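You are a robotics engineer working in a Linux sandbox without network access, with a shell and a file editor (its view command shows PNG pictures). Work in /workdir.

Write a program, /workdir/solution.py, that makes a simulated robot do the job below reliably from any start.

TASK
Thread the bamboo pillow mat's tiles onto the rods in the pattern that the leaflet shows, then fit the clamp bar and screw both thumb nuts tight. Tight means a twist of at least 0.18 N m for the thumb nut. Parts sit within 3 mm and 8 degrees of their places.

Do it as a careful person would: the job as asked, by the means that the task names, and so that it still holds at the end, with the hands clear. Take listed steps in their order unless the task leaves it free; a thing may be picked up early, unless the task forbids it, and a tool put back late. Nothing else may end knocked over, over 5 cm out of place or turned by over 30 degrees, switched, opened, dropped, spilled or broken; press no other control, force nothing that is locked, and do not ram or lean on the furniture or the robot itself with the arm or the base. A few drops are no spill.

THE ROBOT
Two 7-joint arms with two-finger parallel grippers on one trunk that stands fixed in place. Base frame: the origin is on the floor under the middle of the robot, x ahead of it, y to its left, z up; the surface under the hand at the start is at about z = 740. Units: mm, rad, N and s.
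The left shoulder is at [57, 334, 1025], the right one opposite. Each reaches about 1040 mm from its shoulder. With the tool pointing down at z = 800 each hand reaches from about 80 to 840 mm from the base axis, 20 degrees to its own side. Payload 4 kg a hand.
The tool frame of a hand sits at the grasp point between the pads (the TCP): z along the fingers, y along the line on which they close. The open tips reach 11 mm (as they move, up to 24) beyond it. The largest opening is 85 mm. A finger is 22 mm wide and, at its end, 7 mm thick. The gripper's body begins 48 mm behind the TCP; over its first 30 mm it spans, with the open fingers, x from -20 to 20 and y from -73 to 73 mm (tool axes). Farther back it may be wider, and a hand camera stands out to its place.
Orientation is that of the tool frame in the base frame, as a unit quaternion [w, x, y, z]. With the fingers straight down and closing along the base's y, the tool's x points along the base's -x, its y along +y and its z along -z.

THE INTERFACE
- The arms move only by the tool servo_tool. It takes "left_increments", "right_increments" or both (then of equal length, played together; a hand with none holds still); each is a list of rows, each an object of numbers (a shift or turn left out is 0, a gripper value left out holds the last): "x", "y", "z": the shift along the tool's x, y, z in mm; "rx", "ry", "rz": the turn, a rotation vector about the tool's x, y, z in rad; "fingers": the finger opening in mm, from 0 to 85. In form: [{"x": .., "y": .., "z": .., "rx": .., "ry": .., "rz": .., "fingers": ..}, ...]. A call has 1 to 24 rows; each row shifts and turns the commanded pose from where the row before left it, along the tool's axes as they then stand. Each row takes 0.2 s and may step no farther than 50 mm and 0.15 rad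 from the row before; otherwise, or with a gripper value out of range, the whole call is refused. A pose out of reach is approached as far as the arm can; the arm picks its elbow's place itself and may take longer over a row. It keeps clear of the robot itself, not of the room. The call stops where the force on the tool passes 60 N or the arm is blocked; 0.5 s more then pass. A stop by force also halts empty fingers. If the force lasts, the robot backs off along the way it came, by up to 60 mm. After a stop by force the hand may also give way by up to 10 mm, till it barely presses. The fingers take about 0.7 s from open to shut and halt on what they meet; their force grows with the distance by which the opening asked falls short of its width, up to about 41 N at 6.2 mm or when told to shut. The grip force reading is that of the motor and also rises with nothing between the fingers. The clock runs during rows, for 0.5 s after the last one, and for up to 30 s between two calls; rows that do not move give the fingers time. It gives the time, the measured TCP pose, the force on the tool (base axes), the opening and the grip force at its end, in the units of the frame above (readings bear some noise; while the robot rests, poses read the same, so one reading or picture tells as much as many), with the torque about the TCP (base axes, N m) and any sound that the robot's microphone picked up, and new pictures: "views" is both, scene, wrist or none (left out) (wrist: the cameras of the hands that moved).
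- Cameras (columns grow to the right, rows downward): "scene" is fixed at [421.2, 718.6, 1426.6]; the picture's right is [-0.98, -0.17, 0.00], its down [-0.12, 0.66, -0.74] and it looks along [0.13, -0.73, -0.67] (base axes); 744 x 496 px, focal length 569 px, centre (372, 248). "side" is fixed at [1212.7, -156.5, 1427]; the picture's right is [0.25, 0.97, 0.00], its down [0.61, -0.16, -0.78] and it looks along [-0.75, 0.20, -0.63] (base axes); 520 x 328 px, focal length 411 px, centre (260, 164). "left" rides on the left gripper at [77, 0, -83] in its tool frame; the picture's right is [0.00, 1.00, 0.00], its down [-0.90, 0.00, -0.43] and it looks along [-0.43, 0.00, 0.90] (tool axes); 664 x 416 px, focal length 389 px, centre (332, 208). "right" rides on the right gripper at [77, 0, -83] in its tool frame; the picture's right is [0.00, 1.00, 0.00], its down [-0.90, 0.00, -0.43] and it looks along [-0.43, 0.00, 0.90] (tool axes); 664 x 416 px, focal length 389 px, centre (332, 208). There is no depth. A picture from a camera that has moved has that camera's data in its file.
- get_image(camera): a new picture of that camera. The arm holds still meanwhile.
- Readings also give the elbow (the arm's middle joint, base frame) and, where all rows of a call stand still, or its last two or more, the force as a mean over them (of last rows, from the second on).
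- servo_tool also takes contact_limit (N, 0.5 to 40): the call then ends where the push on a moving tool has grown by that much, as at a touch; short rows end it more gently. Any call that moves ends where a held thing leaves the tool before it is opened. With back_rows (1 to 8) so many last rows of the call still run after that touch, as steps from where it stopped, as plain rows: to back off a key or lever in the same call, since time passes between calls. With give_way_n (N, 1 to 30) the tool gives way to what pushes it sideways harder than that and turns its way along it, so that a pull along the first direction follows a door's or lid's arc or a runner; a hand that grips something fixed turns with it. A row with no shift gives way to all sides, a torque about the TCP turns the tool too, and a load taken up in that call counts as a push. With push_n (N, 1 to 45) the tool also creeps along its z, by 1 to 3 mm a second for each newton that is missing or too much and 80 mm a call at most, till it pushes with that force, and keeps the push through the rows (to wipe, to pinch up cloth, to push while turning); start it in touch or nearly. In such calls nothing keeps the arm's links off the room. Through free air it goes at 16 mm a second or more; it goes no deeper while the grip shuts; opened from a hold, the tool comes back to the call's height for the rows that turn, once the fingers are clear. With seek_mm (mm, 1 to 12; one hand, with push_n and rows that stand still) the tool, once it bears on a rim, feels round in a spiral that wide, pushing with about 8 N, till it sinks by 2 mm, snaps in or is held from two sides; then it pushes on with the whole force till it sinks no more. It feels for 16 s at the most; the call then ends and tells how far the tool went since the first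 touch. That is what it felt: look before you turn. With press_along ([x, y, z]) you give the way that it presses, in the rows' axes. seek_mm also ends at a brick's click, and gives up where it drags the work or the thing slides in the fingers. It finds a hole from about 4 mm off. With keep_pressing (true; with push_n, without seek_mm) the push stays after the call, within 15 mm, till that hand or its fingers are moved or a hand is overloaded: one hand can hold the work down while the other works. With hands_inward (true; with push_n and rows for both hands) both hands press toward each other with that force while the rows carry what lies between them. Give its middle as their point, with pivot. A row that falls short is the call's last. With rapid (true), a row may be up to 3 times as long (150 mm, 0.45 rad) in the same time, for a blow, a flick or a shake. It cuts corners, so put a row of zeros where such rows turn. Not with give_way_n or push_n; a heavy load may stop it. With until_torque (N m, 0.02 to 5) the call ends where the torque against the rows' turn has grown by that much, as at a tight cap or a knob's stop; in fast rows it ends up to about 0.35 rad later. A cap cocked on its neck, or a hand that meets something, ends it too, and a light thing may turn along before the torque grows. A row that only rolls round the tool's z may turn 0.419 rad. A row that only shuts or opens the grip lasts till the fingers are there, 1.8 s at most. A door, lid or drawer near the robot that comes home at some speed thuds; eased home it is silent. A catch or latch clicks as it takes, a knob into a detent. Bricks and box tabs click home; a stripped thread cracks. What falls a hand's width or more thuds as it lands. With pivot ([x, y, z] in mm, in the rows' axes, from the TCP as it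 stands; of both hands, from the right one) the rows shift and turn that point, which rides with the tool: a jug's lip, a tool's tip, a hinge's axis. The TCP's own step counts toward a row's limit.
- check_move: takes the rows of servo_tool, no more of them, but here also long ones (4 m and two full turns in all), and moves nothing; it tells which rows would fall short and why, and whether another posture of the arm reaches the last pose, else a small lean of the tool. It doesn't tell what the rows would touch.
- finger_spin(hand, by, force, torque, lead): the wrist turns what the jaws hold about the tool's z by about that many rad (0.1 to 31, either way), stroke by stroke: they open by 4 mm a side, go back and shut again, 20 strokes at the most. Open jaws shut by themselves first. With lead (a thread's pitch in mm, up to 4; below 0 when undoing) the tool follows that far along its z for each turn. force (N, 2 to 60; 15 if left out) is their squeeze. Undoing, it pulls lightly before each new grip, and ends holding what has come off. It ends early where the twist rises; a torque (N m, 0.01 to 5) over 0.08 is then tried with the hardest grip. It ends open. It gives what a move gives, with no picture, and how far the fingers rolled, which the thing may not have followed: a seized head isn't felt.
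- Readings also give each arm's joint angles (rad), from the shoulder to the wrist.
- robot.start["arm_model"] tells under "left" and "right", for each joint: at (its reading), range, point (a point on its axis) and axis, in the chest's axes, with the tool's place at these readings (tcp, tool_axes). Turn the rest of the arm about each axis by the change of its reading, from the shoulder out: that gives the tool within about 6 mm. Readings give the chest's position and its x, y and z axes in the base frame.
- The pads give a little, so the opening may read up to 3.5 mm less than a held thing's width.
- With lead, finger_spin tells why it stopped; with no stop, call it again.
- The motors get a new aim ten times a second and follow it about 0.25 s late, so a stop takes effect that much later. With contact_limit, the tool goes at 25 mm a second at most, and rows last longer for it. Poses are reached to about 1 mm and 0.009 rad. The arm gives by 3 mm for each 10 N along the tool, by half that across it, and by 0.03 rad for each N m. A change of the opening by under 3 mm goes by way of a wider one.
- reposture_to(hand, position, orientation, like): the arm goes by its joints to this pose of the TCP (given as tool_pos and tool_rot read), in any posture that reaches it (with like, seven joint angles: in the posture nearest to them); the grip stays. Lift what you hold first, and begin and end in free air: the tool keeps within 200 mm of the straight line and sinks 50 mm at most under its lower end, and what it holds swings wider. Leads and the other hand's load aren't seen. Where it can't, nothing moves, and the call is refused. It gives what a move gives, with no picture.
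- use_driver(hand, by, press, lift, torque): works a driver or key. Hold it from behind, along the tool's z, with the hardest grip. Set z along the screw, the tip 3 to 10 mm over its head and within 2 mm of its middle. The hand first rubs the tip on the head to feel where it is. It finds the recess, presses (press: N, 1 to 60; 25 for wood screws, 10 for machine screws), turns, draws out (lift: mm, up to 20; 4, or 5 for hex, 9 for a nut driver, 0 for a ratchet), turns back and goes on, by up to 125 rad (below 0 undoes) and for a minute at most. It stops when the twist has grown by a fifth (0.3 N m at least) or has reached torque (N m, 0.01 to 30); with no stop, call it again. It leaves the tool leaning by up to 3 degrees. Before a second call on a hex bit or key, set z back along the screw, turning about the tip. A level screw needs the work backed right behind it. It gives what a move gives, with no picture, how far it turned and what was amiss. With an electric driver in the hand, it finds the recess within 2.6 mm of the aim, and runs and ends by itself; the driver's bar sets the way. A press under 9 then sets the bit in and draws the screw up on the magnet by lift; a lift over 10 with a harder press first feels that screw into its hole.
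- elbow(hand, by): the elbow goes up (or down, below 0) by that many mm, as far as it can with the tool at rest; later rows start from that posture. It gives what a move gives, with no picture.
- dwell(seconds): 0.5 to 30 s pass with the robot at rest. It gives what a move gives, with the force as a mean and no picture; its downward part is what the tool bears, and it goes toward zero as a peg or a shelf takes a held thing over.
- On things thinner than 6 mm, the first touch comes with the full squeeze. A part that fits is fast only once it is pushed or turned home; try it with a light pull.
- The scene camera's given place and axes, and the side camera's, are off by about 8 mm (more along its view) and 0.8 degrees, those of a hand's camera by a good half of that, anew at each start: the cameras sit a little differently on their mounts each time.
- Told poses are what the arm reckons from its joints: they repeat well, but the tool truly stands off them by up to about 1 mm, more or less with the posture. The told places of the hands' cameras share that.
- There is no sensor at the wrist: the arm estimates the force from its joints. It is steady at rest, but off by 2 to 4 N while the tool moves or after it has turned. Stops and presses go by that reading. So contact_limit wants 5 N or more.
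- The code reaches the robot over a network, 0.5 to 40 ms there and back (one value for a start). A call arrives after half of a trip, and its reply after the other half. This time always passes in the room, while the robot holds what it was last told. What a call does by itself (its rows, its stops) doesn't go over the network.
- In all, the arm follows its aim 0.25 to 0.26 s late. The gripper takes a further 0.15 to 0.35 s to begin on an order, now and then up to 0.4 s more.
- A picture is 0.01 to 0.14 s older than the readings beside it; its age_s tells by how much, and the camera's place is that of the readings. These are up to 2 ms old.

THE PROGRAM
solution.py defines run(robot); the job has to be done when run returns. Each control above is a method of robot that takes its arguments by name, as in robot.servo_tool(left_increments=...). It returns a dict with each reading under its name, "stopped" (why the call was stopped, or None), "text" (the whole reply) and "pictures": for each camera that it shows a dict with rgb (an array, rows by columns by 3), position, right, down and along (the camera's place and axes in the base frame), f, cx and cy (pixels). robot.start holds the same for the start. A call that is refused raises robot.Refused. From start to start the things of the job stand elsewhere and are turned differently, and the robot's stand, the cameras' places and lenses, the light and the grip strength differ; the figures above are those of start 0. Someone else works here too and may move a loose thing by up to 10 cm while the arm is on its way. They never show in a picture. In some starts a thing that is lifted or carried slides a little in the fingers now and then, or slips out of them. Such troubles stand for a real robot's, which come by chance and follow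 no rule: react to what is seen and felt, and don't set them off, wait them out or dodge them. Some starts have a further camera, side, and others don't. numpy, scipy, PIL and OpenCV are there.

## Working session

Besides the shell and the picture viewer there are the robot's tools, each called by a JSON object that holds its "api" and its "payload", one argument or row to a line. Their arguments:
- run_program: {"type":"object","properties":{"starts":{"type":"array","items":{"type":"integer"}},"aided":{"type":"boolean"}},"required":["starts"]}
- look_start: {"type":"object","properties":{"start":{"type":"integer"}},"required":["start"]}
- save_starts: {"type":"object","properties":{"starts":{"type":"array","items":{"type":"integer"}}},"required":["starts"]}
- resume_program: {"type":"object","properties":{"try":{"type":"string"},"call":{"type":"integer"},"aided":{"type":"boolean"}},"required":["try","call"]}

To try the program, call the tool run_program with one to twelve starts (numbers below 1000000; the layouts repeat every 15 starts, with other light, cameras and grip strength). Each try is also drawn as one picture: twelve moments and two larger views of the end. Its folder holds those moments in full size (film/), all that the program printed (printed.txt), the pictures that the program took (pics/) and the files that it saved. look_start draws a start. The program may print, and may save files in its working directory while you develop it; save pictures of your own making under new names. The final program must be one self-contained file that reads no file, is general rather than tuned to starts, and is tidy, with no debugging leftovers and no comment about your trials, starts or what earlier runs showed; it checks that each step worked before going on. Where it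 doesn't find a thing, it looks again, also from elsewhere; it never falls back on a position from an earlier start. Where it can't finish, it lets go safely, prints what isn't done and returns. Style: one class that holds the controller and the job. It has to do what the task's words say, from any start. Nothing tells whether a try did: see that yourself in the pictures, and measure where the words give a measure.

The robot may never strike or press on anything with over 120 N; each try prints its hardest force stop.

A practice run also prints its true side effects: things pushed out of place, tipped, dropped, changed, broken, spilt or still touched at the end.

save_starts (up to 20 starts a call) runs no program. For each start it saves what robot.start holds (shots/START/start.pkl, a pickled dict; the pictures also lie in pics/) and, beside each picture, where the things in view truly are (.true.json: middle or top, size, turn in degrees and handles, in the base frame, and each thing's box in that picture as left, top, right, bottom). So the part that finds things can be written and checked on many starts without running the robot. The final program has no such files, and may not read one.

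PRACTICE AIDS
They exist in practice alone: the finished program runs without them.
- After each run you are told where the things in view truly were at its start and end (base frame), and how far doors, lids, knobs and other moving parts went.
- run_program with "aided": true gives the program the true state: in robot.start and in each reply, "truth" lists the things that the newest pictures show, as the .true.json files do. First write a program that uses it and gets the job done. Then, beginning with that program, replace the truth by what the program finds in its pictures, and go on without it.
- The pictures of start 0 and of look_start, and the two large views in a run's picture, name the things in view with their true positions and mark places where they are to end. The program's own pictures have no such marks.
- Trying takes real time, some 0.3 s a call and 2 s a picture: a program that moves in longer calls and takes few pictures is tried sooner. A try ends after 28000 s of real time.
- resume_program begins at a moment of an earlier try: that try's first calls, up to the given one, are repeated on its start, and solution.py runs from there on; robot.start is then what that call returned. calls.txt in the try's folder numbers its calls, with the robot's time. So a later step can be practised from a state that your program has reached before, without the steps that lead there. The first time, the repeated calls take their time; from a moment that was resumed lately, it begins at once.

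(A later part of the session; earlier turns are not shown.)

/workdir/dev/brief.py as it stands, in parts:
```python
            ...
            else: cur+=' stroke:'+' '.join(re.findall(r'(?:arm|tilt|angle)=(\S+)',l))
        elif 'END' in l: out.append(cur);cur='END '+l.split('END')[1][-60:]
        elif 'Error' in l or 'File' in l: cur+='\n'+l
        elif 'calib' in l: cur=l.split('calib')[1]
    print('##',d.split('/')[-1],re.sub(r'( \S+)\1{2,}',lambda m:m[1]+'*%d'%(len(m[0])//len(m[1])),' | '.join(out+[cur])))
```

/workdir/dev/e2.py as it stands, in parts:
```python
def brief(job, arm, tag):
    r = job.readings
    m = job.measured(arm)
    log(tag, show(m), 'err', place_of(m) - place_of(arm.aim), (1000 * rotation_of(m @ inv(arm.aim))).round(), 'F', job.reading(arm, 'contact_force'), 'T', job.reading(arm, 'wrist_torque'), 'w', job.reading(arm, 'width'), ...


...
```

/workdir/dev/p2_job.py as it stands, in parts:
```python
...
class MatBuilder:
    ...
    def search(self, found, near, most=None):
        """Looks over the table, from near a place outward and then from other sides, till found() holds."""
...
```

{"api": "run_program", "payload": {
  "starts": [0,1,3,5,8,9,150,152,157,160,163,164]
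}}

```text
start 0: the program ran to its end; ended at 1043 s after 451 calls; force stops 0; side effects: none; picture: runs/015_start0/film.png
truly, at the start (base frame, mm): threading block middle [529.0, 65.0, 820.0], turned -95.0 degrees; bamboo tile middle [713.0, 95.0, 755.0], turned -107.0 degrees; bamboo tile middle [358.0, -79.0, 755.0], turned 144.0 degrees; bamboo tile middle [681.0, 244.0, 755.0], turned 40.0 degrees; half tile middle [567.0, -119.0, 755.0], turned -54.0 degrees; bamboo tile middle [428.0, 121.0, 755.0], turned 154.0 degrees; bamboo tile middle [571.0, 251.0, 755.0], turned -46.0 degrees; bamboo tile middle [713.0, -281.0, 755.0], turned 55.0 degrees; half tile middle [611.0, 125.0, 755.0], turned 68.0 degrees; bamboo tile middle [612.0, 330.0, 755.0], turned -2.0 degrees; bamboo tile middle [625.0, 20.0, 755.0], turned -109.0 degrees; bamboo tile middle [642.0, -58.0, 755.0], turned -94.0 degrees; half tile middle [652.0, -172.0, 755.0], turned 72.0 degrees; bamboo tile middle [376.0, 17.0, 755.0], turned -109.0 degrees; bamboo tile middle [518.0, -259.0, 755.0], turned -166.0 degrees; bamboo tile middle [400.0, 255.0, 755.0], turned -113.0 degrees
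truly, at the end (base frame, mm): threading block middle [529.0, 65.0, 820.0], turned -95.0 degrees; bamboo tile middle [532.0, 104.0, 861.0], turned -95.0 degrees; bamboo tile middle [529.0, 79.0, 771.0], turned 85.0 degrees; bamboo tile middle [525.0, 27.0, 831.0], turned -95.0 degrees; half tile middle [536.0, 143.0, 801.0], turned 85.0 degrees; bamboo tile middle [523.0, 0.0, 861.0], turned 85.0 degrees; bamboo tile middle [527.0, 52.0, 801.0], turned -95.0 degrees; bamboo tile middle [526.0, 27.0, 771.0], turned 86.0 degrees; half tile middle [536.0, 142.0, 861.0], turned 85.0 degrees; bamboo tile middle [523.0, 1.0, 801.0], turned -94.0 degrees; bamboo tile middle [532.0, 103.0, 801.0], turned -95.0 degrees; bamboo tile middle [528.0, 53.0, 861.0], turned -95.0 degrees; half tile middle [523.0, -13.0, 771.0], turned 86.0 degrees; bamboo tile middle [533.0, 129.0, 831.0], turned -95.0 degrees; bamboo tile middle [534.0, 130.0, 771.0], turned 85.0 degrees; bamboo tile middle [530.0, 78.0, 831.0], turned -95.0 degrees
The mat is built and both nuts are tight.

start 1: the program ran to its end; ended at 710 s after 285 calls; force stops 0; side effects: none; picture: runs/015_start1/film.png
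truly, at the start (base frame, mm): threading block middle [541.0, -38.0, 820.0], turned -88.0 degrees; bamboo tile middle [440.0, -13.0, 755.0], turned 114.0 degrees; bamboo tile middle [492.0, -384.0, 755.0], turned -171.0 degrees; bamboo tile middle [607.0, 137.0, 755.0], turned 17.0 degrees; half tile middle [724.0, -141.0, 755.0], turned -66.0 degrees; bamboo tile middle [621.0, -76.0, 755.0], turned -69.0 degrees; bamboo tile middle [525.0, 191.0, 755.0], turned -157.0 degrees; bamboo tile middle [497.0, -193.0, 755.0], turned -80.0 degrees; half tile middle [639.0, 58.0, 755.0], turned -126.0 degrees; bamboo tile middle [767.0, 296.0, 755.0], turned -117.0 degrees; bamboo tile middle [414.0, -262.0, 755.0], turned 148.0 degrees; bamboo tile middle [443.0, -155.0, 755.0], turned -37.0 degrees; half tile middle [794.0, -338.0, 755.0], turned 114.0 degrees; bamboo tile middle [489.0, 133.0, 755.0], turned 175.0 degrees; bamboo tile middle [685.0, 150.0, 755.0], turned 73.0 degrees; bamboo tile middle [337.0, 129.0, 755.0], turned -170.0 degrees
truly, at the end (base frame, mm): threading block middle [484.0, -98.0, 820.0], turned -49.0 degrees; bamboo tile middle [510.0, -126.0, 771.0], turned 131.0 degrees; bamboo tile middle [494.0, -108.0, 801.0], turned -49.0 degrees; bamboo tile middle [510.0, -127.0, 831.0], turned -49.0 degrees; half tile middle [535.0, -157.0, 831.0], turned 129.0 degrees; bamboo tile middle [526.0, -146.0, 861.0], turned -48.0 degrees; bamboo tile middle [477.0, -88.0, 771.0], turned 130.0 degrees; bamboo tile middle [527.0, -146.0, 801.0], turned -49.0 degrees; half tile middle [433.0, -38.0, 801.0], turned 128.0 degrees; bamboo tile middle [492.0, -107.0, 861.0], turned 131.0 degrees; bamboo tile middle [475.0, -88.0, 831.0], turned -49.0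 degrees; bamboo tile middle [441.0, -49.0, 831.0], turned 131.0 degrees; half tile middle [433.0, -39.0, 861.0], turned -49.0 degrees; bamboo tile middle [442.0, -49.0, 771.0], turned 131.0 degrees; bamboo tile middle [458.0, -68.0, 861.0], turned 131.0 degrees; bamboo tile middle [458.0, -68.0, 801.0], turned 131.0 degrees
Stopped: the controller broke the call off; the robot may have moved.
Not done: the thumb nut by the red mark, the other thumb nut.

start 3: the program ran to its end; ended at 681 s after 284 calls; force stops 0; side effects: none; picture: runs/015_start3/film.png
truly, at the start (base frame, mm): threading block middle [589.0, -62.0, 820.0], turned -171.0 degrees; bamboo tile middle [721.0, -337.0, 755.0], turned 17.0 degrees; bamboo tile middle [835.0, -266.0, 755.0], turned 42.0 degrees; bamboo tile middle [646.0, 133.0, 755.0], turned -177.0 degrees; half tile middle [669.0, 87.0, 755.0], turned -127.0 degrees; bamboo tile middle [798.0, 120.0, 755.0], turned -65.0 degrees; bamboo tile middle [559.0, 42.0, 755.0], turned 99.0 degrees; bamboo tile middle [614.0, -172.0, 755.0], turned -66.0 degrees; half tile middle [706.0, 164.0, 755.0], turned 86.0 degrees; bamboo tile middle [542.0, 253.0, 755.0], turned 166.0 degrees; bamboo tile middle [692.0, -212.0, 755.0], turned -113.0 degrees; bamboo tile middle [768.0, -216.0, 755.0], turned -42.0 degrees; half tile middle [542.0, -221.0, 755.0], turned -69.0 degrees; bamboo tile middle [477.0, 72.0, 755.0], turned -27.0 degrees; bamboo tile middle [500.0, -172.0, 755.0], turned 85.0 degrees; bamboo tile middle [866.0, 281.0, 755.0], turned -32.0 degrees
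truly, at the end (base frame, mm): threading block middle [587.0, -54.0, 820.0], turned -167.0 degrees; bamboo tile middle [650.0, -40.0, 771.0], turned 13.0 degrees; bamboo tile middle [573.0, -57.0, 801.0], turned 13.0 degrees; bamboo tile middle [625.0, -44.0, 861.0], turned -167.0 degrees; half tile middle [511.0, -72.0, 831.0], turned -166.0 degrees; bamboo tile middle [599.0, -51.0, 831.0], turned 13.0 degrees; bamboo tile middle [624.0, -45.0, 801.0], turned 13.0 degrees; bamboo tile middle [549.0, -63.0, 771.0], turned 13.0 degrees; half tile middle [511.0, -72.0, 771.0], turned -167.0 degrees; bamboo tile middle [649.0, -38.0, 831.0], turned -167.0 degrees; bamboo tile middle [599.0, -50.0, 771.0], turned -167.0 degrees; bamboo tile middle [575.0, -57.0, 861.0], turned 14.0 degrees; half tile middle [662.0, -36.0, 801.0], turned -167.0 degrees; bamboo tile middle [549.0, -63.0, 831.0], turned 14.0 degrees; bamboo tile middle [523.0, -69.0, 801.0], turned -166.0 degrees; bamboo tile middle [524.0, -68.0, 861.0], turned 13.0 degrees
Stopped: the controller broke the call off; the robot may have moved.
Not done: the thumb nut by the red mark, the other thumb nut.

start 5: the program ran to its end; ended at 1194 s after 519 calls; force stops 0; side effects: none; picture: runs/015_start5/film.png
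truly, at the start (base frame, mm): threading block middle [556.0, -28.0, 820.0], turned -87.0 degrees; bamboo tile middle [433.0, -95.0, 755.0], turned 24.0 degrees; bamboo tile middle [707.0, -193.0, 755.0], turned -59.0 degrees; bamboo tile middle [660.0, -49.0, 755.0], turned -100.0 degrees; half tile middle [406.0, -278.0, 755.0], turned -167.0 degrees; bamboo tile middle [571.0, 199.0, 755.0], turned -133.0 degrees; bamboo tile middle [750.0, 306.0, 755.0], turned -114.0 degrees; bamboo tile middle [486.0, -225.0, 755.0], turned -13.0 degrees; half tile middle [657.0, 212.0, 755.0], turned 12.0 degrees; bamboo tile middle [717.0, 54.0, 755.0], turned -161.0 degrees; bamboo tile middle [717.0, -22.0, 755.0], turned 159.0 degrees; bamboo tile middle [563.0, -317.0, 755.0], turned -107.0 degrees; half tile middle [465.0, -302.0, 755.0], turned 137.0 degrees; bamboo tile middle [644.0, 76.0, 755.0], turned 168.0 degrees; bamboo tile middle [484.0, -79.0, 755.0], turned -80.0 degrees; bamboo tile middle [642.0, 294.0, 755.0], turned -94.0 degrees
truly, at the end (base frame, mm): threading block middle [556.0, -28.0, 820.0], turned -88.0 degrees; bamboo tile middle [553.0, 36.0, 771.0], turned 91.0 degrees; bamboo tile middle [555.0, -15.0, 771.0], turned 93.0 degrees; bamboo tile middle [553.0, 36.0, 831.0], turned -88.0 degrees; half tile middle [558.0, -106.0, 771.0], turned -87.0 degrees; bamboo tile middle [555.0, 11.0, 801.0], turned 92.0 degrees; bamboo tile middle [554.0, -16.0, 831.0], turned 92.0 degrees; bamboo tile middle [557.0, -67.0, 771.0], turned 92.0 degrees; half tile middle [559.0, -106.0, 831.0], turned -88.0 degrees; bamboo tile middle [554.0, 12.0, 861.0], turned 92.0 degrees; bamboo tile middle [558.0, -94.0, 861.0], turned 92.0 degrees; bamboo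 tile middle [558.0, -67.0, 831.0], turned -87.0 degrees; half tile middle [552.0, 51.0, 801.0], turned -88.0 degrees; bamboo tile middle [558.0, -94.0, 801.0], turned 92.0 degrees; bamboo tile middle [556.0, -41.0, 861.0], turned -88.0 degrees; bamboo tile middle [556.0, -41.0, 801.0], turned -87.0 degrees
The mat is built and both nuts are tight.

start 8: the program ran to its end; ended at 1129 s after 489 calls; force stops 0; side effects: none; picture: runs/015_start8/film.png
truly, at the start (base frame, mm): threading block middle [581.0, 17.0, 820.0], turned -87.0 degrees; bamboo tile middle [508.0, -191.0, 755.0], turned 22.0 degrees; bamboo tile middle [662.0, -133.0, 755.0], turned 74.0 degrees; bamboo tile middle [494.0, 271.0, 755.0], turned -57.0 degrees; half tile middle [694.0, -7.0, 755.0], turned 18.0 degrees; bamboo tile middle [493.0, 105.0, 755.0], turned -40.0 degrees; bamboo tile middle [407.0, 96.0, 755.0], turned -88.0 degrees; bamboo tile middle [779.0, -253.0, 755.0], turned -159.0 degrees; half tile middle [608.0, 253.0, 755.0], turned -92.0 degrees; bamboo tile middle [671.0, 128.0, 755.0], turned -40.0 degrees; bamboo tile middle [477.0, -404.0, 755.0], turned 115.0 degrees; bamboo tile middle [524.0, -271.0, 755.0], turned -170.0 degrees; half tile middle [509.0, -58.0, 755.0], turned 99.0 degrees; bamboo tile middle [349.0, 63.0, 755.0], turned -126.0 degrees; bamboo tile middle [362.0, -36.0, 755.0], turned 22.0 degrees; bamboo tile middle [418.0, 10.0, 755.0], turned -5.0 degrees
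truly, at the end (base frame, mm): threading block middle [580.0, 18.0, 820.0], turned -87.0 degrees; bamboo tile middle [582.0, -47.0, 801.0], turned 93.0 degrees; bamboo tile middle [581.0, 5.0, 801.0], turned 93.0 degrees; bamboo tile middle [582.0, -22.0, 771.0], turned -88.0 degrees; half tile middle [583.0, -61.0, 831.0], turned 93.0 degrees; bamboo tile middle [582.0, -48.0, 861.0], turned -87.0 degrees; bamboo tile middle [580.0, 30.0, 771.0], turned -87.0 degrees; bamboo tile middle [580.0, 4.0, 861.0], turned -87.0 degrees; half tile middle [576.0, 96.0, 801.0], turned -87.0 degrees; bamboo tile middle [577.0, 82.0, 771.0], turned -87.0 degrees; bamboo tile middle [578.0, 31.0, 831.0], turned -87.0 degrees; bamboo tile middle [577.0, 82.0, 831.0], turned -87.0 degrees; half tile middle [575.0, 96.0, 861.0], turned 93.0 degrees; bamboo tile middle [577.0, 56.0, 861.0], turned -87.0 degrees; bamboo tile middle [581.0, -21.0, 831.0], turned 93.0 degrees; bamboo tile middle [578.0, 56.0, 801.0], turned -87.0 degrees
The mat is built and both nuts are tight.

start 9: the program ran to its end; ended at 1141 s after 471 calls; force stops 0; side effects: none; picture: runs/015_start9/film.png
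truly, at the start (base frame, mm): threading block middle [643.0, 7.0, 820.0], turned -93.0 degrees; bamboo tile middle [505.0, 37.0, 755.0], turned 163.0 degrees; bamboo tile middle [824.0, -174.0, 755.0], turned -109.0 degrees; bamboo tile middle [528.0, 195.0, 755.0], turned -164.0 degrees; half tile middle [569.0, -117.0, 755.0], turned 85.0 degrees; bamboo tile middle [930.0, 287.0, 755.0], turned 117.0 degrees; bamboo tile middle [633.0, 242.0, 755.0], turned 150.0 degrees; bamboo tile middle [674.0, -182.0, 755.0], turned 177.0 degrees; half tile middle [430.0, 13.0, 755.0], turned 18.0 degrees; bamboo tile middle [643.0, 333.0, 755.0], turned -31.0 degrees; bamboo tile middle [423.0, -149.0, 755.0], turned 55.0 degrees; bamboo tile middle [832.0, -70.0, 755.0], turned 142.0 degrees; half tile middle [689.0, -355.0, 755.0], turned 27.0 degrees; bamboo tile middle [796.0, 60.0, 755.0], turned -141.0 degrees; bamboo tile middle [502.0, -41.0, 755.0], turned 166.0 degrees; bamboo tile middle [791.0, 187.0, 755.0], turned -106.0 degrees
truly, at the end (base frame, mm): threading block middle [643.0, 7.0, 820.0], turned -93.0 degrees; bamboo tile middle [646.0, 71.0, 831.0], turned 87.0 degrees; bamboo tile middle [642.0, -7.0, 801.0], turned -93.0 degrees; bamboo tile middle [641.0, -32.0, 831.0], turned 87.0 degrees; half tile middle [639.0, -71.0, 831.0], turned 87.0 degrees; bamboo tile middle [639.0, -58.0, 861.0], turned 87.0 degrees; bamboo tile middle [643.0, 19.0, 771.0], turned 87.0 degrees; bamboo tile middle [641.0, -33.0, 771.0], turned -93.0 degrees; half tile middle [647.0, 84.0, 801.0], turned -93.0 degrees; bamboo tile middle [646.0, 71.0, 771.0], turned -91.0 degrees; bamboo tile middle [645.0, 46.0, 801.0], turned -92.0 degrees; bamboo tile middle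 [642.0, -6.0, 861.0], turned 87.0 degrees; bamboo tile middle [645.0, 46.0, 861.0], turned -93.0 degrees; bamboo tile middle [640.0, -58.0, 801.0], turned -93.0 degrees; bamboo tile middle [643.0, 20.0, 831.0], turned 87.0 degrees; half tile middle [647.0, 85.0, 861.0], turned -93.0 degrees
The mat is built and both nuts are tight.

start 150: the program ran to its end; ended at 1578 s after 738 calls; force stops 0; side effects: bm tile22 on the floor; picture: runs/015_start150/film.png
truly, at the start (base frame, mm): threading block middle [529.0, 65.0, 820.0], turned -95.0 degrees; bamboo tile middle [713.0, 95.0, 755.0], turned -107.0 degrees; bamboo tile middle [358.0, -79.0, 755.0], turned 144.0 degrees; bamboo tile middle [681.0, 244.0, 755.0], turned 40.0 degrees; half tile middle [567.0, -119.0, 755.0], turned -54.0 degrees; bamboo tile middle [428.0, 121.0, 755.0], turned 154.0 degrees; bamboo tile middle [571.0, 251.0, 755.0], turned -46.0 degrees; bamboo tile middle [713.0, -281.0, 755.0], turned 55.0 degrees; half tile middle [611.0, 125.0, 755.0], turned 68.0 degrees; bamboo tile middle [613.0, 330.0, 755.0], turned -2.0 degrees; bamboo tile middle [625.0, 20.0, 755.0], turned -109.0 degrees; bamboo tile middle [642.0, -58.0, 755.0], turned -94.0 degrees; half tile middle [652.0, -172.0, 755.0], turned 72.0 degrees; bamboo tile middle [376.0, 17.0, 755.0], turned -109.0 degrees; bamboo tile middle [518.0, -259.0, 755.0], turned -166.0 degrees; bamboo tile middle [400.0, 255.0, 755.0], turned -113.0 degrees
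truly, at the end (base frame, mm): threading block middle [529.0, 65.0, 820.0], turned -95.0 degrees; bamboo tile middle [525.0, 26.0, 831.0], turned -95.0 degrees; bamboo tile middle [530.0, 78.0, 771.0], turned 87.0 degrees; bamboo tile middle [534.0, 129.0, 831.0], turned -95.0 degrees; half tile middle [522.0, -14.0, 771.0], turned 83.0 degrees; bamboo tile middle [530.0, 77.0, 831.0], turned -94.0 degrees; bamboo tile middle [532.0, 103.0, 801.0], turned -95.0 degrees; bamboo tile middle [525.0, 26.0, 771.0], turned 85.0 degrees; half tile middle [523.0, -13.0, 831.0], turned 85.0 degrees; bamboo tile middle [531.0, 104.0, 861.0], turned 85.0 degrees; bamboo tile middle [528.0, 52.0, 801.0], turned -96.0 degrees; bamboo tile middle [-186.0, 216.0, 6.0], turned 21.0 degrees; half tile middle [536.0, 143.0, 861.0], turned -94.0 degrees; bamboo tile middle [524.0, 0.0, 801.0], turned -95.0 degrees; bamboo tile middle [534.0, 129.0, 771.0], turned -96.0 degrees; bamboo tile middle [501.0, 221.0, 746.0], turned -83.0 degrees
Stopped: no part for tile 3 of row 4 can be found and taken.
Not done: tile 3 of row 4, tile 4 of row 4, the clamp bar, the thumb nut by the red mark, the other thumb nut.

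start 152: the program ran to its end; ended at 1442 s after 618 calls; force stops 0; side effects: none; picture: runs/015_start152/film.png
truly, at the start (base frame, mm): threading block middle [513.0, -65.0, 820.0], turned -5.0 degrees; bamboo tile middle [640.0, -375.0, 755.0], turned -46.0 degrees; bamboo tile middle [694.0, -275.0, 755.0], turned 132.0 degrees; bamboo tile middle [802.0, 223.0, 755.0], turned 166.0 degrees; half tile middle [639.0, -225.0, 755.0], turned 67.0 degrees; bamboo tile middle [751.0, 0.0, 755.0], turned -68.0 degrees; bamboo tile middle [644.0, 204.0, 755.0], turned -78.0 degrees; bamboo tile middle [679.0, -179.0, 755.0], turned 92.0 degrees; half tile middle [561.0, 196.0, 755.0], turned 26.0 degrees; bamboo tile middle [776.0, 104.0, 755.0], turned 173.0 degrees; bamboo tile middle [468.0, -414.0, 755.0], turned 54.0 degrees; bamboo tile middle [638.0, -310.0, 755.0], turned -83.0 degrees; half tile middle [615.0, -179.0, 755.0], turned 136.0 degrees; bamboo tile middle [449.0, 69.0, 755.0], turned 88.0 degrees; bamboo tile middle [456.0, -276.0, 755.0], turned 14.0 degrees; bamboo tile middle [880.0, 221.0, 755.0], turned 12.0 degrees
truly, at the end (base frame, mm): threading block middle [513.0, -65.0, 820.0], turned -5.0 degrees; bamboo tile middle [552.0, -69.0, 771.0], turned -5.0 degrees; bamboo tile middle [501.0, -64.0, 771.0], turned 175.0 degrees; bamboo tile middle [553.0, -68.0, 831.0], turned 175.0 degrees; half tile middle [436.0, -59.0, 861.0], turned 176.0 degrees; bamboo tile middle [579.0, -70.0, 861.0], turned -5.0 degrees; bamboo tile middle [475.0, -61.0, 801.0], turned -5.0 degrees; bamboo tile middle [474.0, -62.0, 861.0], turned -5.0 degrees; half tile middle [592.0, -71.0, 771.0], turned -3.0 degrees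; bamboo tile middle [527.0, -66.0, 861.0], turned 175.0 degrees; bamboo tile middle [501.0, -64.0, 831.0], turned -5.0 degrees; bamboo tile middle [449.0, -59.0, 831.0], turned 175.0 degrees; half tile middle [592.0, -71.0, 831.0], turned -4.0 degrees; bamboo tile middle [579.0, -71.0, 801.0], turned 174.0 degrees; bamboo tile middle [448.0, -59.0, 771.0], turned -6.0 degrees; bamboo tile middle [527.0, -66.0, 801.0], turned -6.0 degrees
The mat is built and both nuts are tight.

start 157: the program ran to its end; ended at 1321 s after 655 calls; force stops 0; side effects: none; picture: runs/015_start157/film.png
truly, at the start (base frame, mm): threading block middle [615.0, 77.0, 820.0], turned 89.0 degrees; bamboo tile middle [472.0, 199.0, 755.0], turned 11.0 degrees; bamboo tile middle [583.0, -141.0, 755.0], turned 167.0 degrees; bamboo tile middle [600.0, 311.0, 755.0], turned -59.0 degrees; half tile middle [772.0, 33.0, 755.0], turned 76.0 degrees; bamboo tile middle [618.0, 242.0, 755.0], turned 43.0 degrees; bamboo tile middle [531.0, 357.0, 755.0], turned 158.0 degrees; bamboo tile middle [729.0, -91.0, 755.0], turned -41.0 degrees; half tile middle [363.0, 419.0, 755.0], turned -18.0 degrees; bamboo tile middle [363.0, 150.0, 755.0], turned -70.0 degrees; bamboo tile middle [750.0, -202.0, 755.0], turned 52.0 degrees; bamboo tile middle [641.0, -269.0, 755.0], turned -167.0 degrees; half tile middle [509.0, 135.0, 755.0], turned -61.0 degrees; bamboo tile middle [508.0, -63.0, 755.0], turned -101.0 degrees; bamboo tile middle [660.0, 295.0, 755.0], turned 166.0 degrees; bamboo tile middle [454.0, 83.0, 755.0], turned -27.0 degrees
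truly, at the end (base frame, mm): threading block middle [615.0, 77.0, 820.0], turned 89.0 degrees; bamboo tile middle [617.0, 142.0, 801.0], turned -92.0 degrees; bamboo tile middle [583.0, -141.0, 755.0], turned 167.0 degrees; bamboo tile middle [615.0, 116.0, 771.0], turned -91.0 degrees; half tile middle [613.0, -2.0, 801.0], turned 89.0 degrees; bamboo tile middle [616.0, 90.0, 801.0], turned -91.0 degrees; bamboo tile middle [615.0, 63.0, 771.0], turned 89.0 degrees; bamboo tile middle [616.0, 115.0, 831.0], turned 89.0 degrees; half tile middle [601.0, 172.0, 771.0], turned -87.0 degrees; bamboo tile middle [614.0, 12.0, 771.0], turned -91.0 degrees; bamboo tile middle [614.0, 64.0, 831.0], turned 89.0 degrees; bamboo tile middle [641.0, -269.0, 755.0], turned -167.0 degrees; half tile middle [617.0, 156.0, 831.0], turned 89.0 degrees; bamboo tile middle [613.0, 11.0, 831.0], turned -91.0 degrees; bamboo tile middle [742.0, 87.0, 746.0], turned 160.0 degrees; bamboo tile middle [615.0, 38.0, 801.0], turned -91.0 degrees
Stopped: no part for tile 1 of row 4 can be found and taken.
Not done: tile 1 of row 4, tile 2 of row 4, tile 3 of row 4, tile 4 of row 4, the clamp bar, the thumb nut by the red mark, the other thumb nut.

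start 160: the program ran to its end; ended at 2070 s after 822 calls; force stops 0; side effects: none; picture: runs/015_start160/film.png
truly, at the start (base frame, mm): threading block middle [549.0, 3.0, 820.0], turned -98.0 degrees; bamboo tile middle [765.0, -340.0, 755.0], turned 140.0 degrees; bamboo tile middle [405.0, -31.0, 755.0], turned 115.0 degrees; bamboo tile middle [384.0, 293.0, 755.0], turned 12.0 degrees; half tile middle [612.0, -184.0, 755.0], turned 116.0 degrees; bamboo tile middle [309.0, 150.0, 755.0], turned 35.0 degrees; bamboo tile middle [753.0, 255.0, 755.0], turned -135.0 degrees; bamboo tile middle [614.0, -339.0, 755.0], turned 99.0 degrees; half tile middle [611.0, 213.0, 755.0], turned 112.0 degrees; bamboo tile middle [462.0, 219.0, 755.0], turned -160.0 degrees; bamboo tile middle [507.0, -231.0, 755.0], turned 105.0 degrees; bamboo tile middle [692.0, -183.0, 755.0], turned 65.0 degrees; half tile middle [537.0, -140.0, 755.0], turned -151.0 degrees; bamboo tile middle [604.0, 282.0, 755.0], turned 130.0 degrees; bamboo tile middle [344.0, -101.0, 755.0], turned 25.0 degrees; bamboo tile middle [496.0, 160.0, 755.0], turned -121.0 degrees
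truly, at the end (base frame, mm): threading block middle [549.0, 3.0, 820.0], turned -98.0 degrees; bamboo tile middle [544.0, -36.0, 831.0], turned -98.0 degrees; bamboo tile middle [541.0, -61.0, 861.0], turned 82.0 degrees; bamboo tile middle [544.0, -36.0, 771.0], turned -98.0 degrees; half tile middle [559.0, 80.0, 801.0], turned -102.0 degrees; bamboo tile middle [551.0, 15.0, 771.0], turned 82.0 degrees; bamboo tile middle [551.0, 15.0, 831.0], turned 82.0 degrees; bamboo tile middle [559.0, 68.0, 831.0], turned 82.0 degrees; half tile middle [538.0, -76.0, 771.0], turned 82.0 degrees; bamboo tile middle [548.0, -11.0, 861.0], turned -98.0 degrees; bamboo tile middle [554.0, 42.0, 801.0], turned 83.0 degrees; bamboo tile middle [555.0, 41.0, 861.0], turned -98.0 degrees; half tile middle [559.0, 80.0, 861.0], turned 82.0 degrees; bamboo tile middle [559.0, 67.0, 771.0], turned 82.0 degrees; bamboo tile middle [541.0, -62.0, 801.0], turned 82.0 degrees; bamboo tile middle [547.0, -10.0, 801.0], turned -98.0 degrees
CRASH

start 163: the program ran to its end; ended at 1895 s after 911 calls; force stops 0; side effects: none; picture: runs/015_start163/film.png
truly, at the start (base frame, mm): threading block middle [535.0, -213.0, 820.0], turned -91.0 degrees; bamboo tile middle [426.0, -467.0, 755.0], turned -31.0 degrees; bamboo tile middle [664.0, -290.0, 755.0], turned 162.0 degrees; bamboo tile middle [430.0, -27.0, 755.0], turned -19.0 degrees; half tile middle [413.0, -137.0, 755.0], turned -40.0 degrees; bamboo tile middle [587.0, 148.0, 755.0], turned 57.0 degrees; bamboo tile middle [671.0, 48.0, 755.0], turned -52.0 degrees; bamboo tile middle [354.0, -118.0, 755.0], turned -170.0 degrees; half tile middle [381.0, 142.0, 755.0], turned -129.0 degrees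; bamboo tile middle [759.0, 194.0, 755.0], turned 141.0 degrees; bamboo tile middle [390.0, -78.0, 755.0], turned 1.0 degrees; bamboo tile middle [676.0, -347.0, 755.0], turned -162.0 degrees; half tile middle [421.0, -271.0, 755.0], turned -169.0 degrees; bamboo tile middle [698.0, -142.0, 755.0], turned -101.0 degrees; bamboo tile middle [654.0, -213.0, 755.0], turned 120.0 degrees; bamboo tile middle [569.0, 21.0, 755.0], turned 159.0 degrees
truly, at the end (base frame, mm): threading block middle [535.0, -213.0, 820.0], turned -91.0 degrees; bamboo tile middle [537.0, -148.0, 771.0], turned 88.0 degrees; bamboo tile middle [664.0, -290.0, 755.0], turned 163.0 degrees; bamboo tile middle [535.0, -277.0, 801.0], turned 89.0 degrees; half tile middle [537.0, -135.0, 861.0], turned -91.0 degrees; bamboo tile middle [536.0, -173.0, 801.0], turned -91.0 degrees; bamboo tile middle [536.0, -225.0, 801.0], turned 89.0 degrees; bamboo tile middle [535.0, -174.0, 861.0], turned 89.0 degrees; half tile middle [537.0, -134.0, 801.0], turned -91.0 degrees; bamboo tile middle [537.0, -147.0, 831.0], turned 89.0 degrees; bamboo tile middle [536.0, -200.0, 831.0], turned 89.0 degrees; bamboo tile middle [535.0, -251.0, 831.0], turned 89.0 degrees; half tile middle [533.0, -290.0, 831.0], turned 89.0 degrees; bamboo tile middle [535.0, -251.0, 771.0], turned -90.0 degrees; bamboo tile middle [569.0, -164.0, 771.0], turned -133.0 degrees; bamboo tile middle [536.0, -199.0, 771.0], turned -91.0 degrees
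Stopped: no part for tile 3 of row 4 can be found and taken.
Not done: tile 3 of row 4, tile 4 of row 4, the clamp bar, the thumb nut by the red mark, the other thumb nut.

start 164: the program ran to its end; ended at 1109 s after 572 calls; force stops 0; side effects: none; picture: runs/015_start164/film.png
truly, at the start (base frame, mm): threading block middle [648.0, -240.0, 820.0], turned -88.0 degrees; bamboo tile middle [747.0, -467.0, 755.0], turned -72.0 degrees; bamboo tile middle [523.0, -217.0, 755.0], turned 126.0 degrees; bamboo tile middle [616.0, -41.0, 755.0], turned 38.0 degrees; half tile middle [696.0, -87.0, 755.0], turned 74.0 degrees; bamboo tile middle [628.0, -93.0, 755.0], turned -168.0 degrees; bamboo tile middle [670.0, -27.0, 755.0], turned 89.0 degrees; bamboo tile middle [872.0, -363.0, 755.0], turned -20.0 degrees; half tile middle [601.0, 115.0, 755.0], turned 137.0 degrees; bamboo tile middle [436.0, 125.0, 755.0], turned 35.0 degrees; bamboo tile middle [528.0, -424.0, 755.0], turned -16.0 degrees; bamboo tile middle [817.0, -58.0, 755.0], turned 71.0 degrees; half tile middle [587.0, -488.0, 755.0], turned 68.0 degrees; bamboo tile middle [541.0, 63.0, 755.0], turned 13.0 degrees; bamboo tile middle [802.0, -267.0, 755.0], turned 53.0 degrees; bamboo tile middle [783.0, 145.0, 755.0], turned 115.0 degrees
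truly, at the end (base frame, mm): threading block middle [648.0, -240.0, 820.0], turned -88.0 degrees; bamboo tile middle [650.0, -279.0, 771.0], turned 92.0 degrees; bamboo tile middle [647.0, -200.0, 801.0], turned -88.0 degrees; bamboo tile middle [542.0, -85.0, 746.0], turned -139.0 degrees; half tile middle [651.0, -318.0, 831.0], turned 92.0 degrees; bamboo tile middle [649.0, -253.0, 801.0], turned -88.0 degrees; bamboo tile middle [720.0, -204.0, 746.0], turned 123.0 degrees; bamboo tile middle [647.0, -175.0, 831.0], turned 92.0 degrees; half tile middle [645.0, -161.0, 801.0], turned -88.0 degrees; bamboo tile middle [491.0, 2.0, 746.0], turned 35.0 degrees; bamboo tile middle [648.0, -227.0, 771.0], turned 90.0 degrees; bamboo tile middle [650.0, -278.0, 831.0], turned -88.0 degrees; half tile middle [650.0, -318.0, 771.0], turned 94.0 degrees; bamboo tile middle [646.0, -176.0, 771.0], turned 93.0 degrees; bamboo tile middle [650.0, -306.0, 801.0], turned 92.0 degrees; bamboo tile middle [648.0, -226.0, 831.0], turned 92.0 degrees
Stopped: no part for tile 1 of row 4 can be found and taken.
Not done: tile 1 of row 4, tile 2 of row 4, tile 3 of row 4, tile 4 of row 4, the clamp bar, the thumb nut by the red mark, the other thumb nut.
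```

```bash
cd /workdir && for s in 0 1 3 5 8 9; do python3 dev/brief.py 015_start$s | sed 's/ search:True//g' | cut -c1-1100; done; tail -12 runs/015_start1/log.txt | cut -c1-220; tail -3 runs/015_start1/calls.txt | cut -c1-400; tail -12 runs/015_start3/log.txt | cut -c1-220; tail -3 runs/015_start3/calls.txt | cut -c1-400
```

```text
## 015_start0  14 llrrrrrllll [0.5 3.3 6.5][8.3 3.6 4.6] [1.4 3.1 8.5][ 4.7  2.8 -3.1] | [31]g NOPLAN | [45]l NOPLAN LOAD(T 0.58 0.81 [0.3, 0.4, -4.1] 21.0) | [60]d NOPLAN T926 seek[-0.5,-0.8,-79.7] off | [74]l NOPLAN | [87]g NOPLAN LOAD(T 0.64 0.81 [3.2, 0.2, -3.6] -19.0) T941 seek[0.2,-4.0,-80.3] off | [102]d NOPLAN | [114]d NOPLAN | [127]l NOPLAN | [140]g NOPLAN | [153]l NOPLAN | [166]d NOPLAN | [179]l NOPLAN T873 o | [193]g NOPLAN LOAD(T 0.65 0.85 [-0.9, -0.7, -2.4] -6.0) | [206]l NOPLAN | [218]l NOPLAN | [231]d NOPLAN T941 seek[0.7,-3.0,-54.3] | [245]b NOPLAN | [260]n NOPLAN seek[-0.9,0.5,-6.2] h152.6 start_nut:True stroke:L 0 5.24 n53. n52.5 n51.9 n51.2 n50.5 n50. n49.1 n48.5 n48.6 release_twist:0.49 tighten:True fasten:True | [359]n NOPLAN seek[0.0,-0.1,-0.5] off h153.3 start_nut:True stroke:R 0 5.24 o n53.8 n53.2 n52.5 n51.9 n51.4 n50.4 n50. n49.6 n49.2 release_twist:0.43 tighten:True fasten:True | END  [] t 1043.0 real 4452
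## 015_start1  14 llrrrrrrllll [-2.3  1.1  0.3][-11.6  -0.9   2.5] [-2.7 -1.8 -5.5][5.9 4.6 7.2] | [32]g NOPLAN | [45]l NOPLAN | [58]d NOPLAN | [71]l NOPLAN | [83]g NOPLAN | [96]d NOPLAN | [109]d NOPLAN LOAD(T 0.77 0.89 [2.4, -0.2, -2.3] -18.0) T928 seek[0.8,-3.3,-80.3] off | [123]l NOPLAN T940 seek[1.2,-2.3,-80.0] off | [136]g NOPLAN T940 off | [151]l NOPLAN | [165]d NOPLAN LOAD(T 0.67 0.84 [-2.8, 0.2, -2.6] 24.0) T928 seek[-0.1,-3.1,-72.4] | [180]l NOPLAN | [193]g NOPLAN | [208]l NOPLAN | [221]l NOPLAN | [235]d NOPLAN T938 seek[-0.1,-1.4,-53.9] | [249]b NOPLAN | [262]n NOPLAN pick:False NOPLAN off T937 go:False set_down:None o T954 go:False set_down:None o | END t by the red mark', 'the other thumb nut'] t 709.8 real 2805
## 015_start3  14 llrrrrrrllll [-1.4  3.3 -6.3][11.3 -3.9 -8.9] [1.2 1.4 2.8][-1.9 -0.6  5.5] | [43]g NOPLAN LOAD(T 0.67 0.81 [2.5, 1.1, -1.7] -0.0) | [55]l NOPLAN | [68]d NOPLAN T926 off | [81]l NOPLAN | [94]g NOPLAN | [106]d NOPLAN | [119]d NOPLAN | [132]l NOPLAN T940 off | [146]g NOPLAN | [160]l NOPLAN | [172]d NOPLAN | [184]l NOPLAN T893 o | [198]g NOPLAN | [211]l NOPLAN | [224]l NOPLAN | [238]d NOPLAN T936 seek[-1.0,0.0,-53.7] | [252]b NOPLAN LOAD(T 0.79 0.82 [1.6, 0.8, -0.5] -5.0) | [264]n NOPLAN off set_down:None | END t by the red mark', 'the other thumb nut'] t 681.3 real 2453
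## 015_start5  14 llrrrrrrllll [  1.2   1.8 -10. ][ 4.7  0.5 -4.2] [ 0.1 -2.9 -3.4][ 5.4 -6.2  4.3] | [32]g NOPLAN T939 off | [47]l NOPLAN | [59]d NOPLAN LOAD(T 0.71 0.83 [1.4, -0.2, -2.6] -20.0) T929 seek[0.8,-2.8,-79.8] off | [73]l NOPLAN | [86]g NOPLAN LOAD(T 0.68 0.88 [2.3, -0.2, -2.9] -24.0) T940 seek[0.0,-4.5,-80.3] off | [101]d NOPLAN | [116]d NOPLAN | [128]l NOPLAN T941 seek[-2.5,0.6,-80.1] off | [142]g NOPLAN T939 seek[-0.2,1.6,-80.2] off | [156]l NOPLAN | [169]d NOPLAN | [184]l NOPLAN | [197]g NOPLAN | [211]l NOPLAN | [224]l NOPLAN | [237]d NOPLAN | [249]b NOPLAN pick:False NOPLAN | [270]n NOPLAN seek[-0.4,0.2,-0.2] h152.9 start_nut:True stroke:L 0 5.24 n54.2 n53.8 n52.9 n52.2 n51.7 n50.8 n50.4 n49.8 n49.8 release_twist:0.35 tighten:True fasten:True | [368]n NOPLAN seek[0.3,0.1,-0.2] h153.3 start_nut:True stroke:R 0 5.24 n53.5 n52.5 o n51.7 n50.9 n50.5 n49.9 n49.3 n48.7 n48. release_twist:0.14 release_twist:0.13 tighten:False n48.6 n48.4 n48.4 release_twist:0.30 tighten:True fasten:True | END  [] t 1193.8 real 4874
## 015_start8  14 llrrrrrrllll [-4.8  1.7  0.5][-5.1 -6.2  2.4] [ 2.2 -3.  -0.7][-1.4 -1.1 -3.2] | [32]g NOPLAN LOAD(T 0.73 0.83 [-0.9, -1.0, -2.1] -10.0) T940 seek[-0.1,2.1,-79.7] off | [45]l NOPLAN | [58]d NOPLAN T925 off | [71]l NOPLAN | [83]g NOPLAN | [95]d NOPLAN | [107]d NOPLAN LOAD(T 0.67 0.80 [-2.3, 0.2, -2.7] 16.0) T928 seek[-0.7,-3.2,-80.2] off | [121]l NOPLAN | [133]g NOPLAN | [146]l NOPLAN T941 seek[0.8,1.8,-80.0] off | [160]d NOPLAN | [174]l NOPLAN | [187]g NOPLAN set_down:None NOPLAN LOAD(T 0.69 0.88 [-4.6, 0.2, -3.7] 26.0) T940 seek[-0.8,-4.9,-54.2] | [214]l NOPLAN | [227]l NOPLAN | [240]d NOPLAN | [253]b NOPLAN pick:False NOPLAN pick:False NOPLAN | [283]n NOPLAN seek[-0.3,0.1,0.0] h153.0 start_nut:True stroke:L 0 5.24 n53.4 n52.9 n52.3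 n51.7 n50.7 n50.3 n49.6 n48.6 n48.4 release_twist:0.33 tighten:True fasten:True | [378]n NOPLAN pick:False NOPLAN seek[0.3,1.6,-6.7] h153.8 start_nut:True stroke:L 0 5.24 n53.4 n52.7 n52.1 n51.6 n50.8 n50.2 n49.8 o n48.6 n48.7 release_twist:0.56 tighten:True fasten:True | END  [] t 1129.2 real 4356
## 015_start9  14 llrrrrrrllll [ -3.2   5.4 -14. ][ 0.5  2.3 -5.2] [1.4 3.3 4.7][-6.8  5.4 -2.4] | [32]g NOPLAN | [46]l NOPLAN LOAD(T 0.41 0.90 [0.5, -0.4, -4.5] 9.0) | [61]d NOPLAN T925 seek[-0.2,1.6,-34.2] off | [75]l NOPLAN T895 | [89]g NOPLAN T940 seek[-0.7,3.6,-80.1] off | [103]d NOPLAN T873 | [118]d NOPLAN | [132]l NOPLAN T941 seek[0.2,-0.9,-80.1] off | [145]g NOPLAN | [157]l NOPLAN T941 seek[-1.0,0.6,-80.2] off | [171]d NOPLAN | [184]l NOPLAN | [197]g NOPLAN | [210]l NOPLAN | [223]l NOPLAN LOAD(T 0.77 0.89 [-0.4, 0.5, -1.6] -2.0) | [236]d NOPLAN LOAD(T 0.43 0.77 [-6.5, 0.4, -0.2] -2.0) set_down:None NOPLAN | [261]b NOPLAN | [274]n NOPLAN seek[-0.5,0.2,-0.1] h153.0 start_nut:True stroke:L 0 5.24 n53.4 n52.9 n52.2 n51.6 n50.8 n50.2 n50.4 n48.7 n48.6 release_twist:0.40 tighten:True fasten:True | [374]n NOPLAN seek[-0.9,1.9,-6.9] h153.6 start_nut:True stroke:R 0 5.24 n53.5 n52.8 n52.7 n52.3 n51. n50.2 n49.9 n49.5 n49.6 release_twist:0.27 tighten:True fasten:True | END  [] t 1141.2 real 4628
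[281]    touch <442.0 -50.5 937.3 y-89.7> goal <446.2 -57.5 817.9 y-90.0> F [-1.7, 3.1, -11.5] w 25.2
[281]   go R <446.2 -57.5 817.9 y-90.0> None -> False 
[281]   set_down R {part={kind=nut pose=<446.7 -56.5 740.0 y0.0> score=1.50 misses=0} pose=<446.7 -56.5 740.0 y0.0> tool=<446.2 -57.5 767.9 y-90.0> width=26.20 opening=36.20 skew=0} -> None 
[282]    off right True <448.4 -59.8 951.8 y-90.2> [ 2.2 -2.3  3.9] [-7.7 -1.1 -2.9] [0.855, 0.482, 0.375, 1.567, -0.183, 1.129, -2.012]
[282]     . 3 [] <448.4 -59.8 951.8 y-90.2> e [ 2.2 -2.3  3.9] F [-1.1, 0.6, -15.0] Tz -0.08 w 25.2 g 32.0 q7 -2.012 t 701.3 real 31
[283]    STOPPED row 1 (right hand): the force on the tool changed by as much as was asked
[283]     . 6 ['contact_limit'] <446.7 -56.3 954.8 y-89.8> e [  0.5   1.2 136.9] F [-1.7, -0.3, 1.7] Tz -0.03 w 0.0 g 25.8 q7 -2.014 t 702.5 real 37
[283]    touch <446.7 -56.3 954.8 y-89.8> goal <446.2 -57.5 817.9 y-90.0> F [-1.7, -0.3, 1.7] w 0.0
[283]   go R <446.2 -57.5 817.9 y-90.0> None -> False 
[283]   set_down R {part={kind=nut pose=<446.7 -56.5 740.0 y0.0> score=1.50 misses=0} pose=<446.7 -56.5 740.0 y0.0> tool=<446.2 -57.5 767.9 y-90.0> width=26.20 opening=36.20 skew=0} -> None 
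[284]    off right True <420.1 -441.3 1017.6 y83.2> [-1.3 -0.2 -4.8] [ 0.   2.1 -1.5] [-0.234, 0.199, 0.082, 1.731, -0.014, 1.216, 1.772]
[285] END ['the thumb nut by the red mark', 'the other thumb nut'] t 709.8 real 2805
282 702.5 s servo_tool
283 707.9 s servo_tool
284 709.8 s servo_tool
[271]   block True 0.89 83 moved [ 0.7 -0.4  0. ] <588.3 -62.1 740.0 y-171.9>
[272]     . 5 ['contact_limit'] <666.1 -49.4 930.6 y-21.9> e [ 0.7  0.4 -0.1] F [0.4, -1.1, 0.7] Tz 0.07 w 24.8 g 43.8 q7 -0.211 t 640.4 real 3
[274]    off left False <482.0 21.0 937.5 y-0.4> [  0.4   1.1 -11.2] [-2.6 -4.  -8.4] [0.768, 0.492, 0.094, 1.595, 0.105, 0.897, -0.738]
[274]     . 7 [] <482.0 21.0 937.5 y-0.4> e [  0.4   1.1 -11.2] F [-1.1, -1.3, -0.3] Tz 0.08 w 24.8 g 44.4 q7 -0.738 t 659.2 real 40
[275]     . 3 [] <482.1 19.7 949.1 y0.0> e [ 0.5 -0.2  0.4] F [-0.4, -0.8, -0.7] Tz 0.06 w 24.8 g 43.3 q7 -0.738 t 660.4 real 2
[276]     . 6 ['contact_limit'] <481.5 19.9 818.5 y0.0> e [-0.1 -0.  -0.2] F [0.4, 0.1, 1.3] Tz 0.11 w 24.8 g 43.9 q7 -0.782 t 666.3 real 9
[277]   load True score 0.71 0.71 moved [0.1 0.5 0.1] [-1.  0. -0.] y 1.0 w 24.8
[278]     . 10 ['contact_limit'] <482.1 19.7 774.7 y0.0> e [-0.  -0.1  0.1] F [0.8, -0.3, -1.7] Tz -0.17 w 24.8 g 44.0 q7 -0.794 t 669.5 real 5
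[279]     . 6 ['contact_limit'] <482.3 19.5 767.8 y0.0> e [ 0.2 -0.3  0.4] F [0.5, 0.1, 0.5] Tz 0.16 w 24.8 g 44.0 q7 -0.796 t 671.2 real 3
[280]     . 1 [] <482.4 19.5 767.9 y0.0> e [0.1 0.  0.1] F [0.4, 0.3, 0.8] Tz 0.16 w 35.9 g 0.0 q7 -0.796 t 672.3 real 1
[281]   set_down L {part={kind=nut pose=<482.2 18.8 740.0 y90.0> score=1.50 misses=0} pose=<482.2 18.8 740.0 y90.0> tool=<481.6 19.9 768.7 y0.0> width=26.20 opening=36.20 skew=0} -> None 
[284] END ['the thumb nut by the red mark', 'the other thumb nut'] t 681.3 real 2453
281 679.5 s servo_tool
282 680.4 s servo_tool
283 681.3 s servo_tool
```

```bash
cd /workdir && python3 - <<'E'
s=open('dev/brief.py').read()
s=s.replace("""m=re.search(r'tilt=(\\S+) width=\\S+ .*?arm=(\\w)',l);cur+=(f" {m[2]}{m[1] if m[1]!='0' else ''}"+""","""m=re.search(r'tilt=(\\S+) skew=(\\S+) .*?arm=(\\w)',l);cur+=(f" {m[3]}{m[1] if m[1]!='0' else ''}"+(f"s{m[2]}" if m[2]!='0' else '')+""")
s=s.replace("elif 'END' in l:","elif 'END' in l:").replace("re.sub(r'( \\S+)\\1{2,}'","re.sub(r'( \\S+)\\1{2,}'").replace("' | '.join(out+[cur])","' | '.join(out+[cur]).replace(' search:True','').replace('set_down:None','sd')")
open('dev/brief.py','w').write(s)
E
grep -n "^\[26[2-9]\]\|^\[27\|^\[280" runs/015_start1/log.txt | cut -d: -f2- | cut -c1-200; sed -n '270,285p' runs/015_start1/calls.txt; sed -n '268,278p' runs/015_start3/calls.txt; cat runs/015_start3/printed.txt | tail -3
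```

```text
[262] == install nut:the thumb nut by the red mark t 638.4 real 1898
[262]   plan -> {part={kind=nut pose=<592.4 -202.3 739.9 y6.1> score=1.71 misses=0} tool=<592.4 -202.3 768.3 y21.1> tilt=0 skew=0 width=26.20 opening=36.20 arm=R cost=0.01 spot=None} 
[265]   pick -> False 
[268]   search f [ 591.7 -202.2  817.5] 10 -> True 
[268]   plan -> {part={kind=nut pose=<391.7 -36.7 739.8 y8.4> score=1.85 misses=0} tool=<391.7 -36.7 768.2 y53.4> tilt=0 skew=0 width=26.20 opening=36.20 arm=R cost=0.02 spot=None} 
[274]     . 12 [] <535.9 40.9 949.2 y32.3> e [-1.1 -0.6 -0.2] F [0.1, -1.4, -1.1] Tz -0.03 w 25.2 g 31.9 q7 -0.161 t 673.9 real 14
[275]   load True score 0.67 0.76 moved [0.5 1.  0.5] [-3.  0. -0.] y -0.5 w 25.2
[275]   block True 0.97 106 moved [ 0.8 -0.8  0. ] <539.4 -37.3 740.0 y-87.5>
[276]     . 5 ['contact_limit'] <537.6 41.4 930.6 y32.3> e [0.4 0.6 0.7] F [0.9, 0.6, 0.4] Tz 0.0 w 25.2 g 32.3 q7 -0.161 t 676.2 real 9
[279]    off right False <440.2 -50.6 936.6 y-91.0> [ -6.    6.9 -11.3] [ 12.1  -1.1 -17. ] [0.867, 0.489, 0.367, 1.607, -0.208, 1.073, -2.03]
[279]     . 18 [] <440.2 -50.6 936.6 y-91.0> e [ -6.    6.9 -11.3] F [-3.4, 10.8, -7.6] Tz 0.14 w 25.2 g 32.0 q7 -2.03 t 697.7 real 153
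[280]     . 3 [] <445.3 -58.5 946.5 y-90.1> e [-0.9 -1.  -1.4] F [-2.7, 8.7, -8.8] Tz 0.15 w 25.2 g 31.0 q7 -2.005 t 698.8 real 18
270 666.6 s servo_tool
271 666.6 s get_image
272 669.6 s servo_tool
273 671.0 s servo_tool
274 673.9 s servo_tool
275 674.0 s get_image
276 676.2 s servo_tool
277 693.5 s servo_tool
278 697.7 s servo_tool
279 698.8 s servo_tool
280 700.1 s servo_tool
281 701.3 s servo_tool
282 702.5 s servo_tool
283 707.9 s servo_tool
284 709.8 s servo_tool
268 633.2 s servo_tool
269 634.3 s servo_tool
270 638.0 s servo_tool
271 638.0 s get_image
272 640.4 s servo_tool
273 659.2 s servo_tool
274 660.4 s servo_tool
275 666.3 s servo_tool
276 666.3 s get_image
277 669.5 s servo_tool
278 671.2 s servo_tool
Stopped: the controller broke the call off; the robot may have moved.
Not done: the thumb nut by the red mark, the other thumb nut.
```

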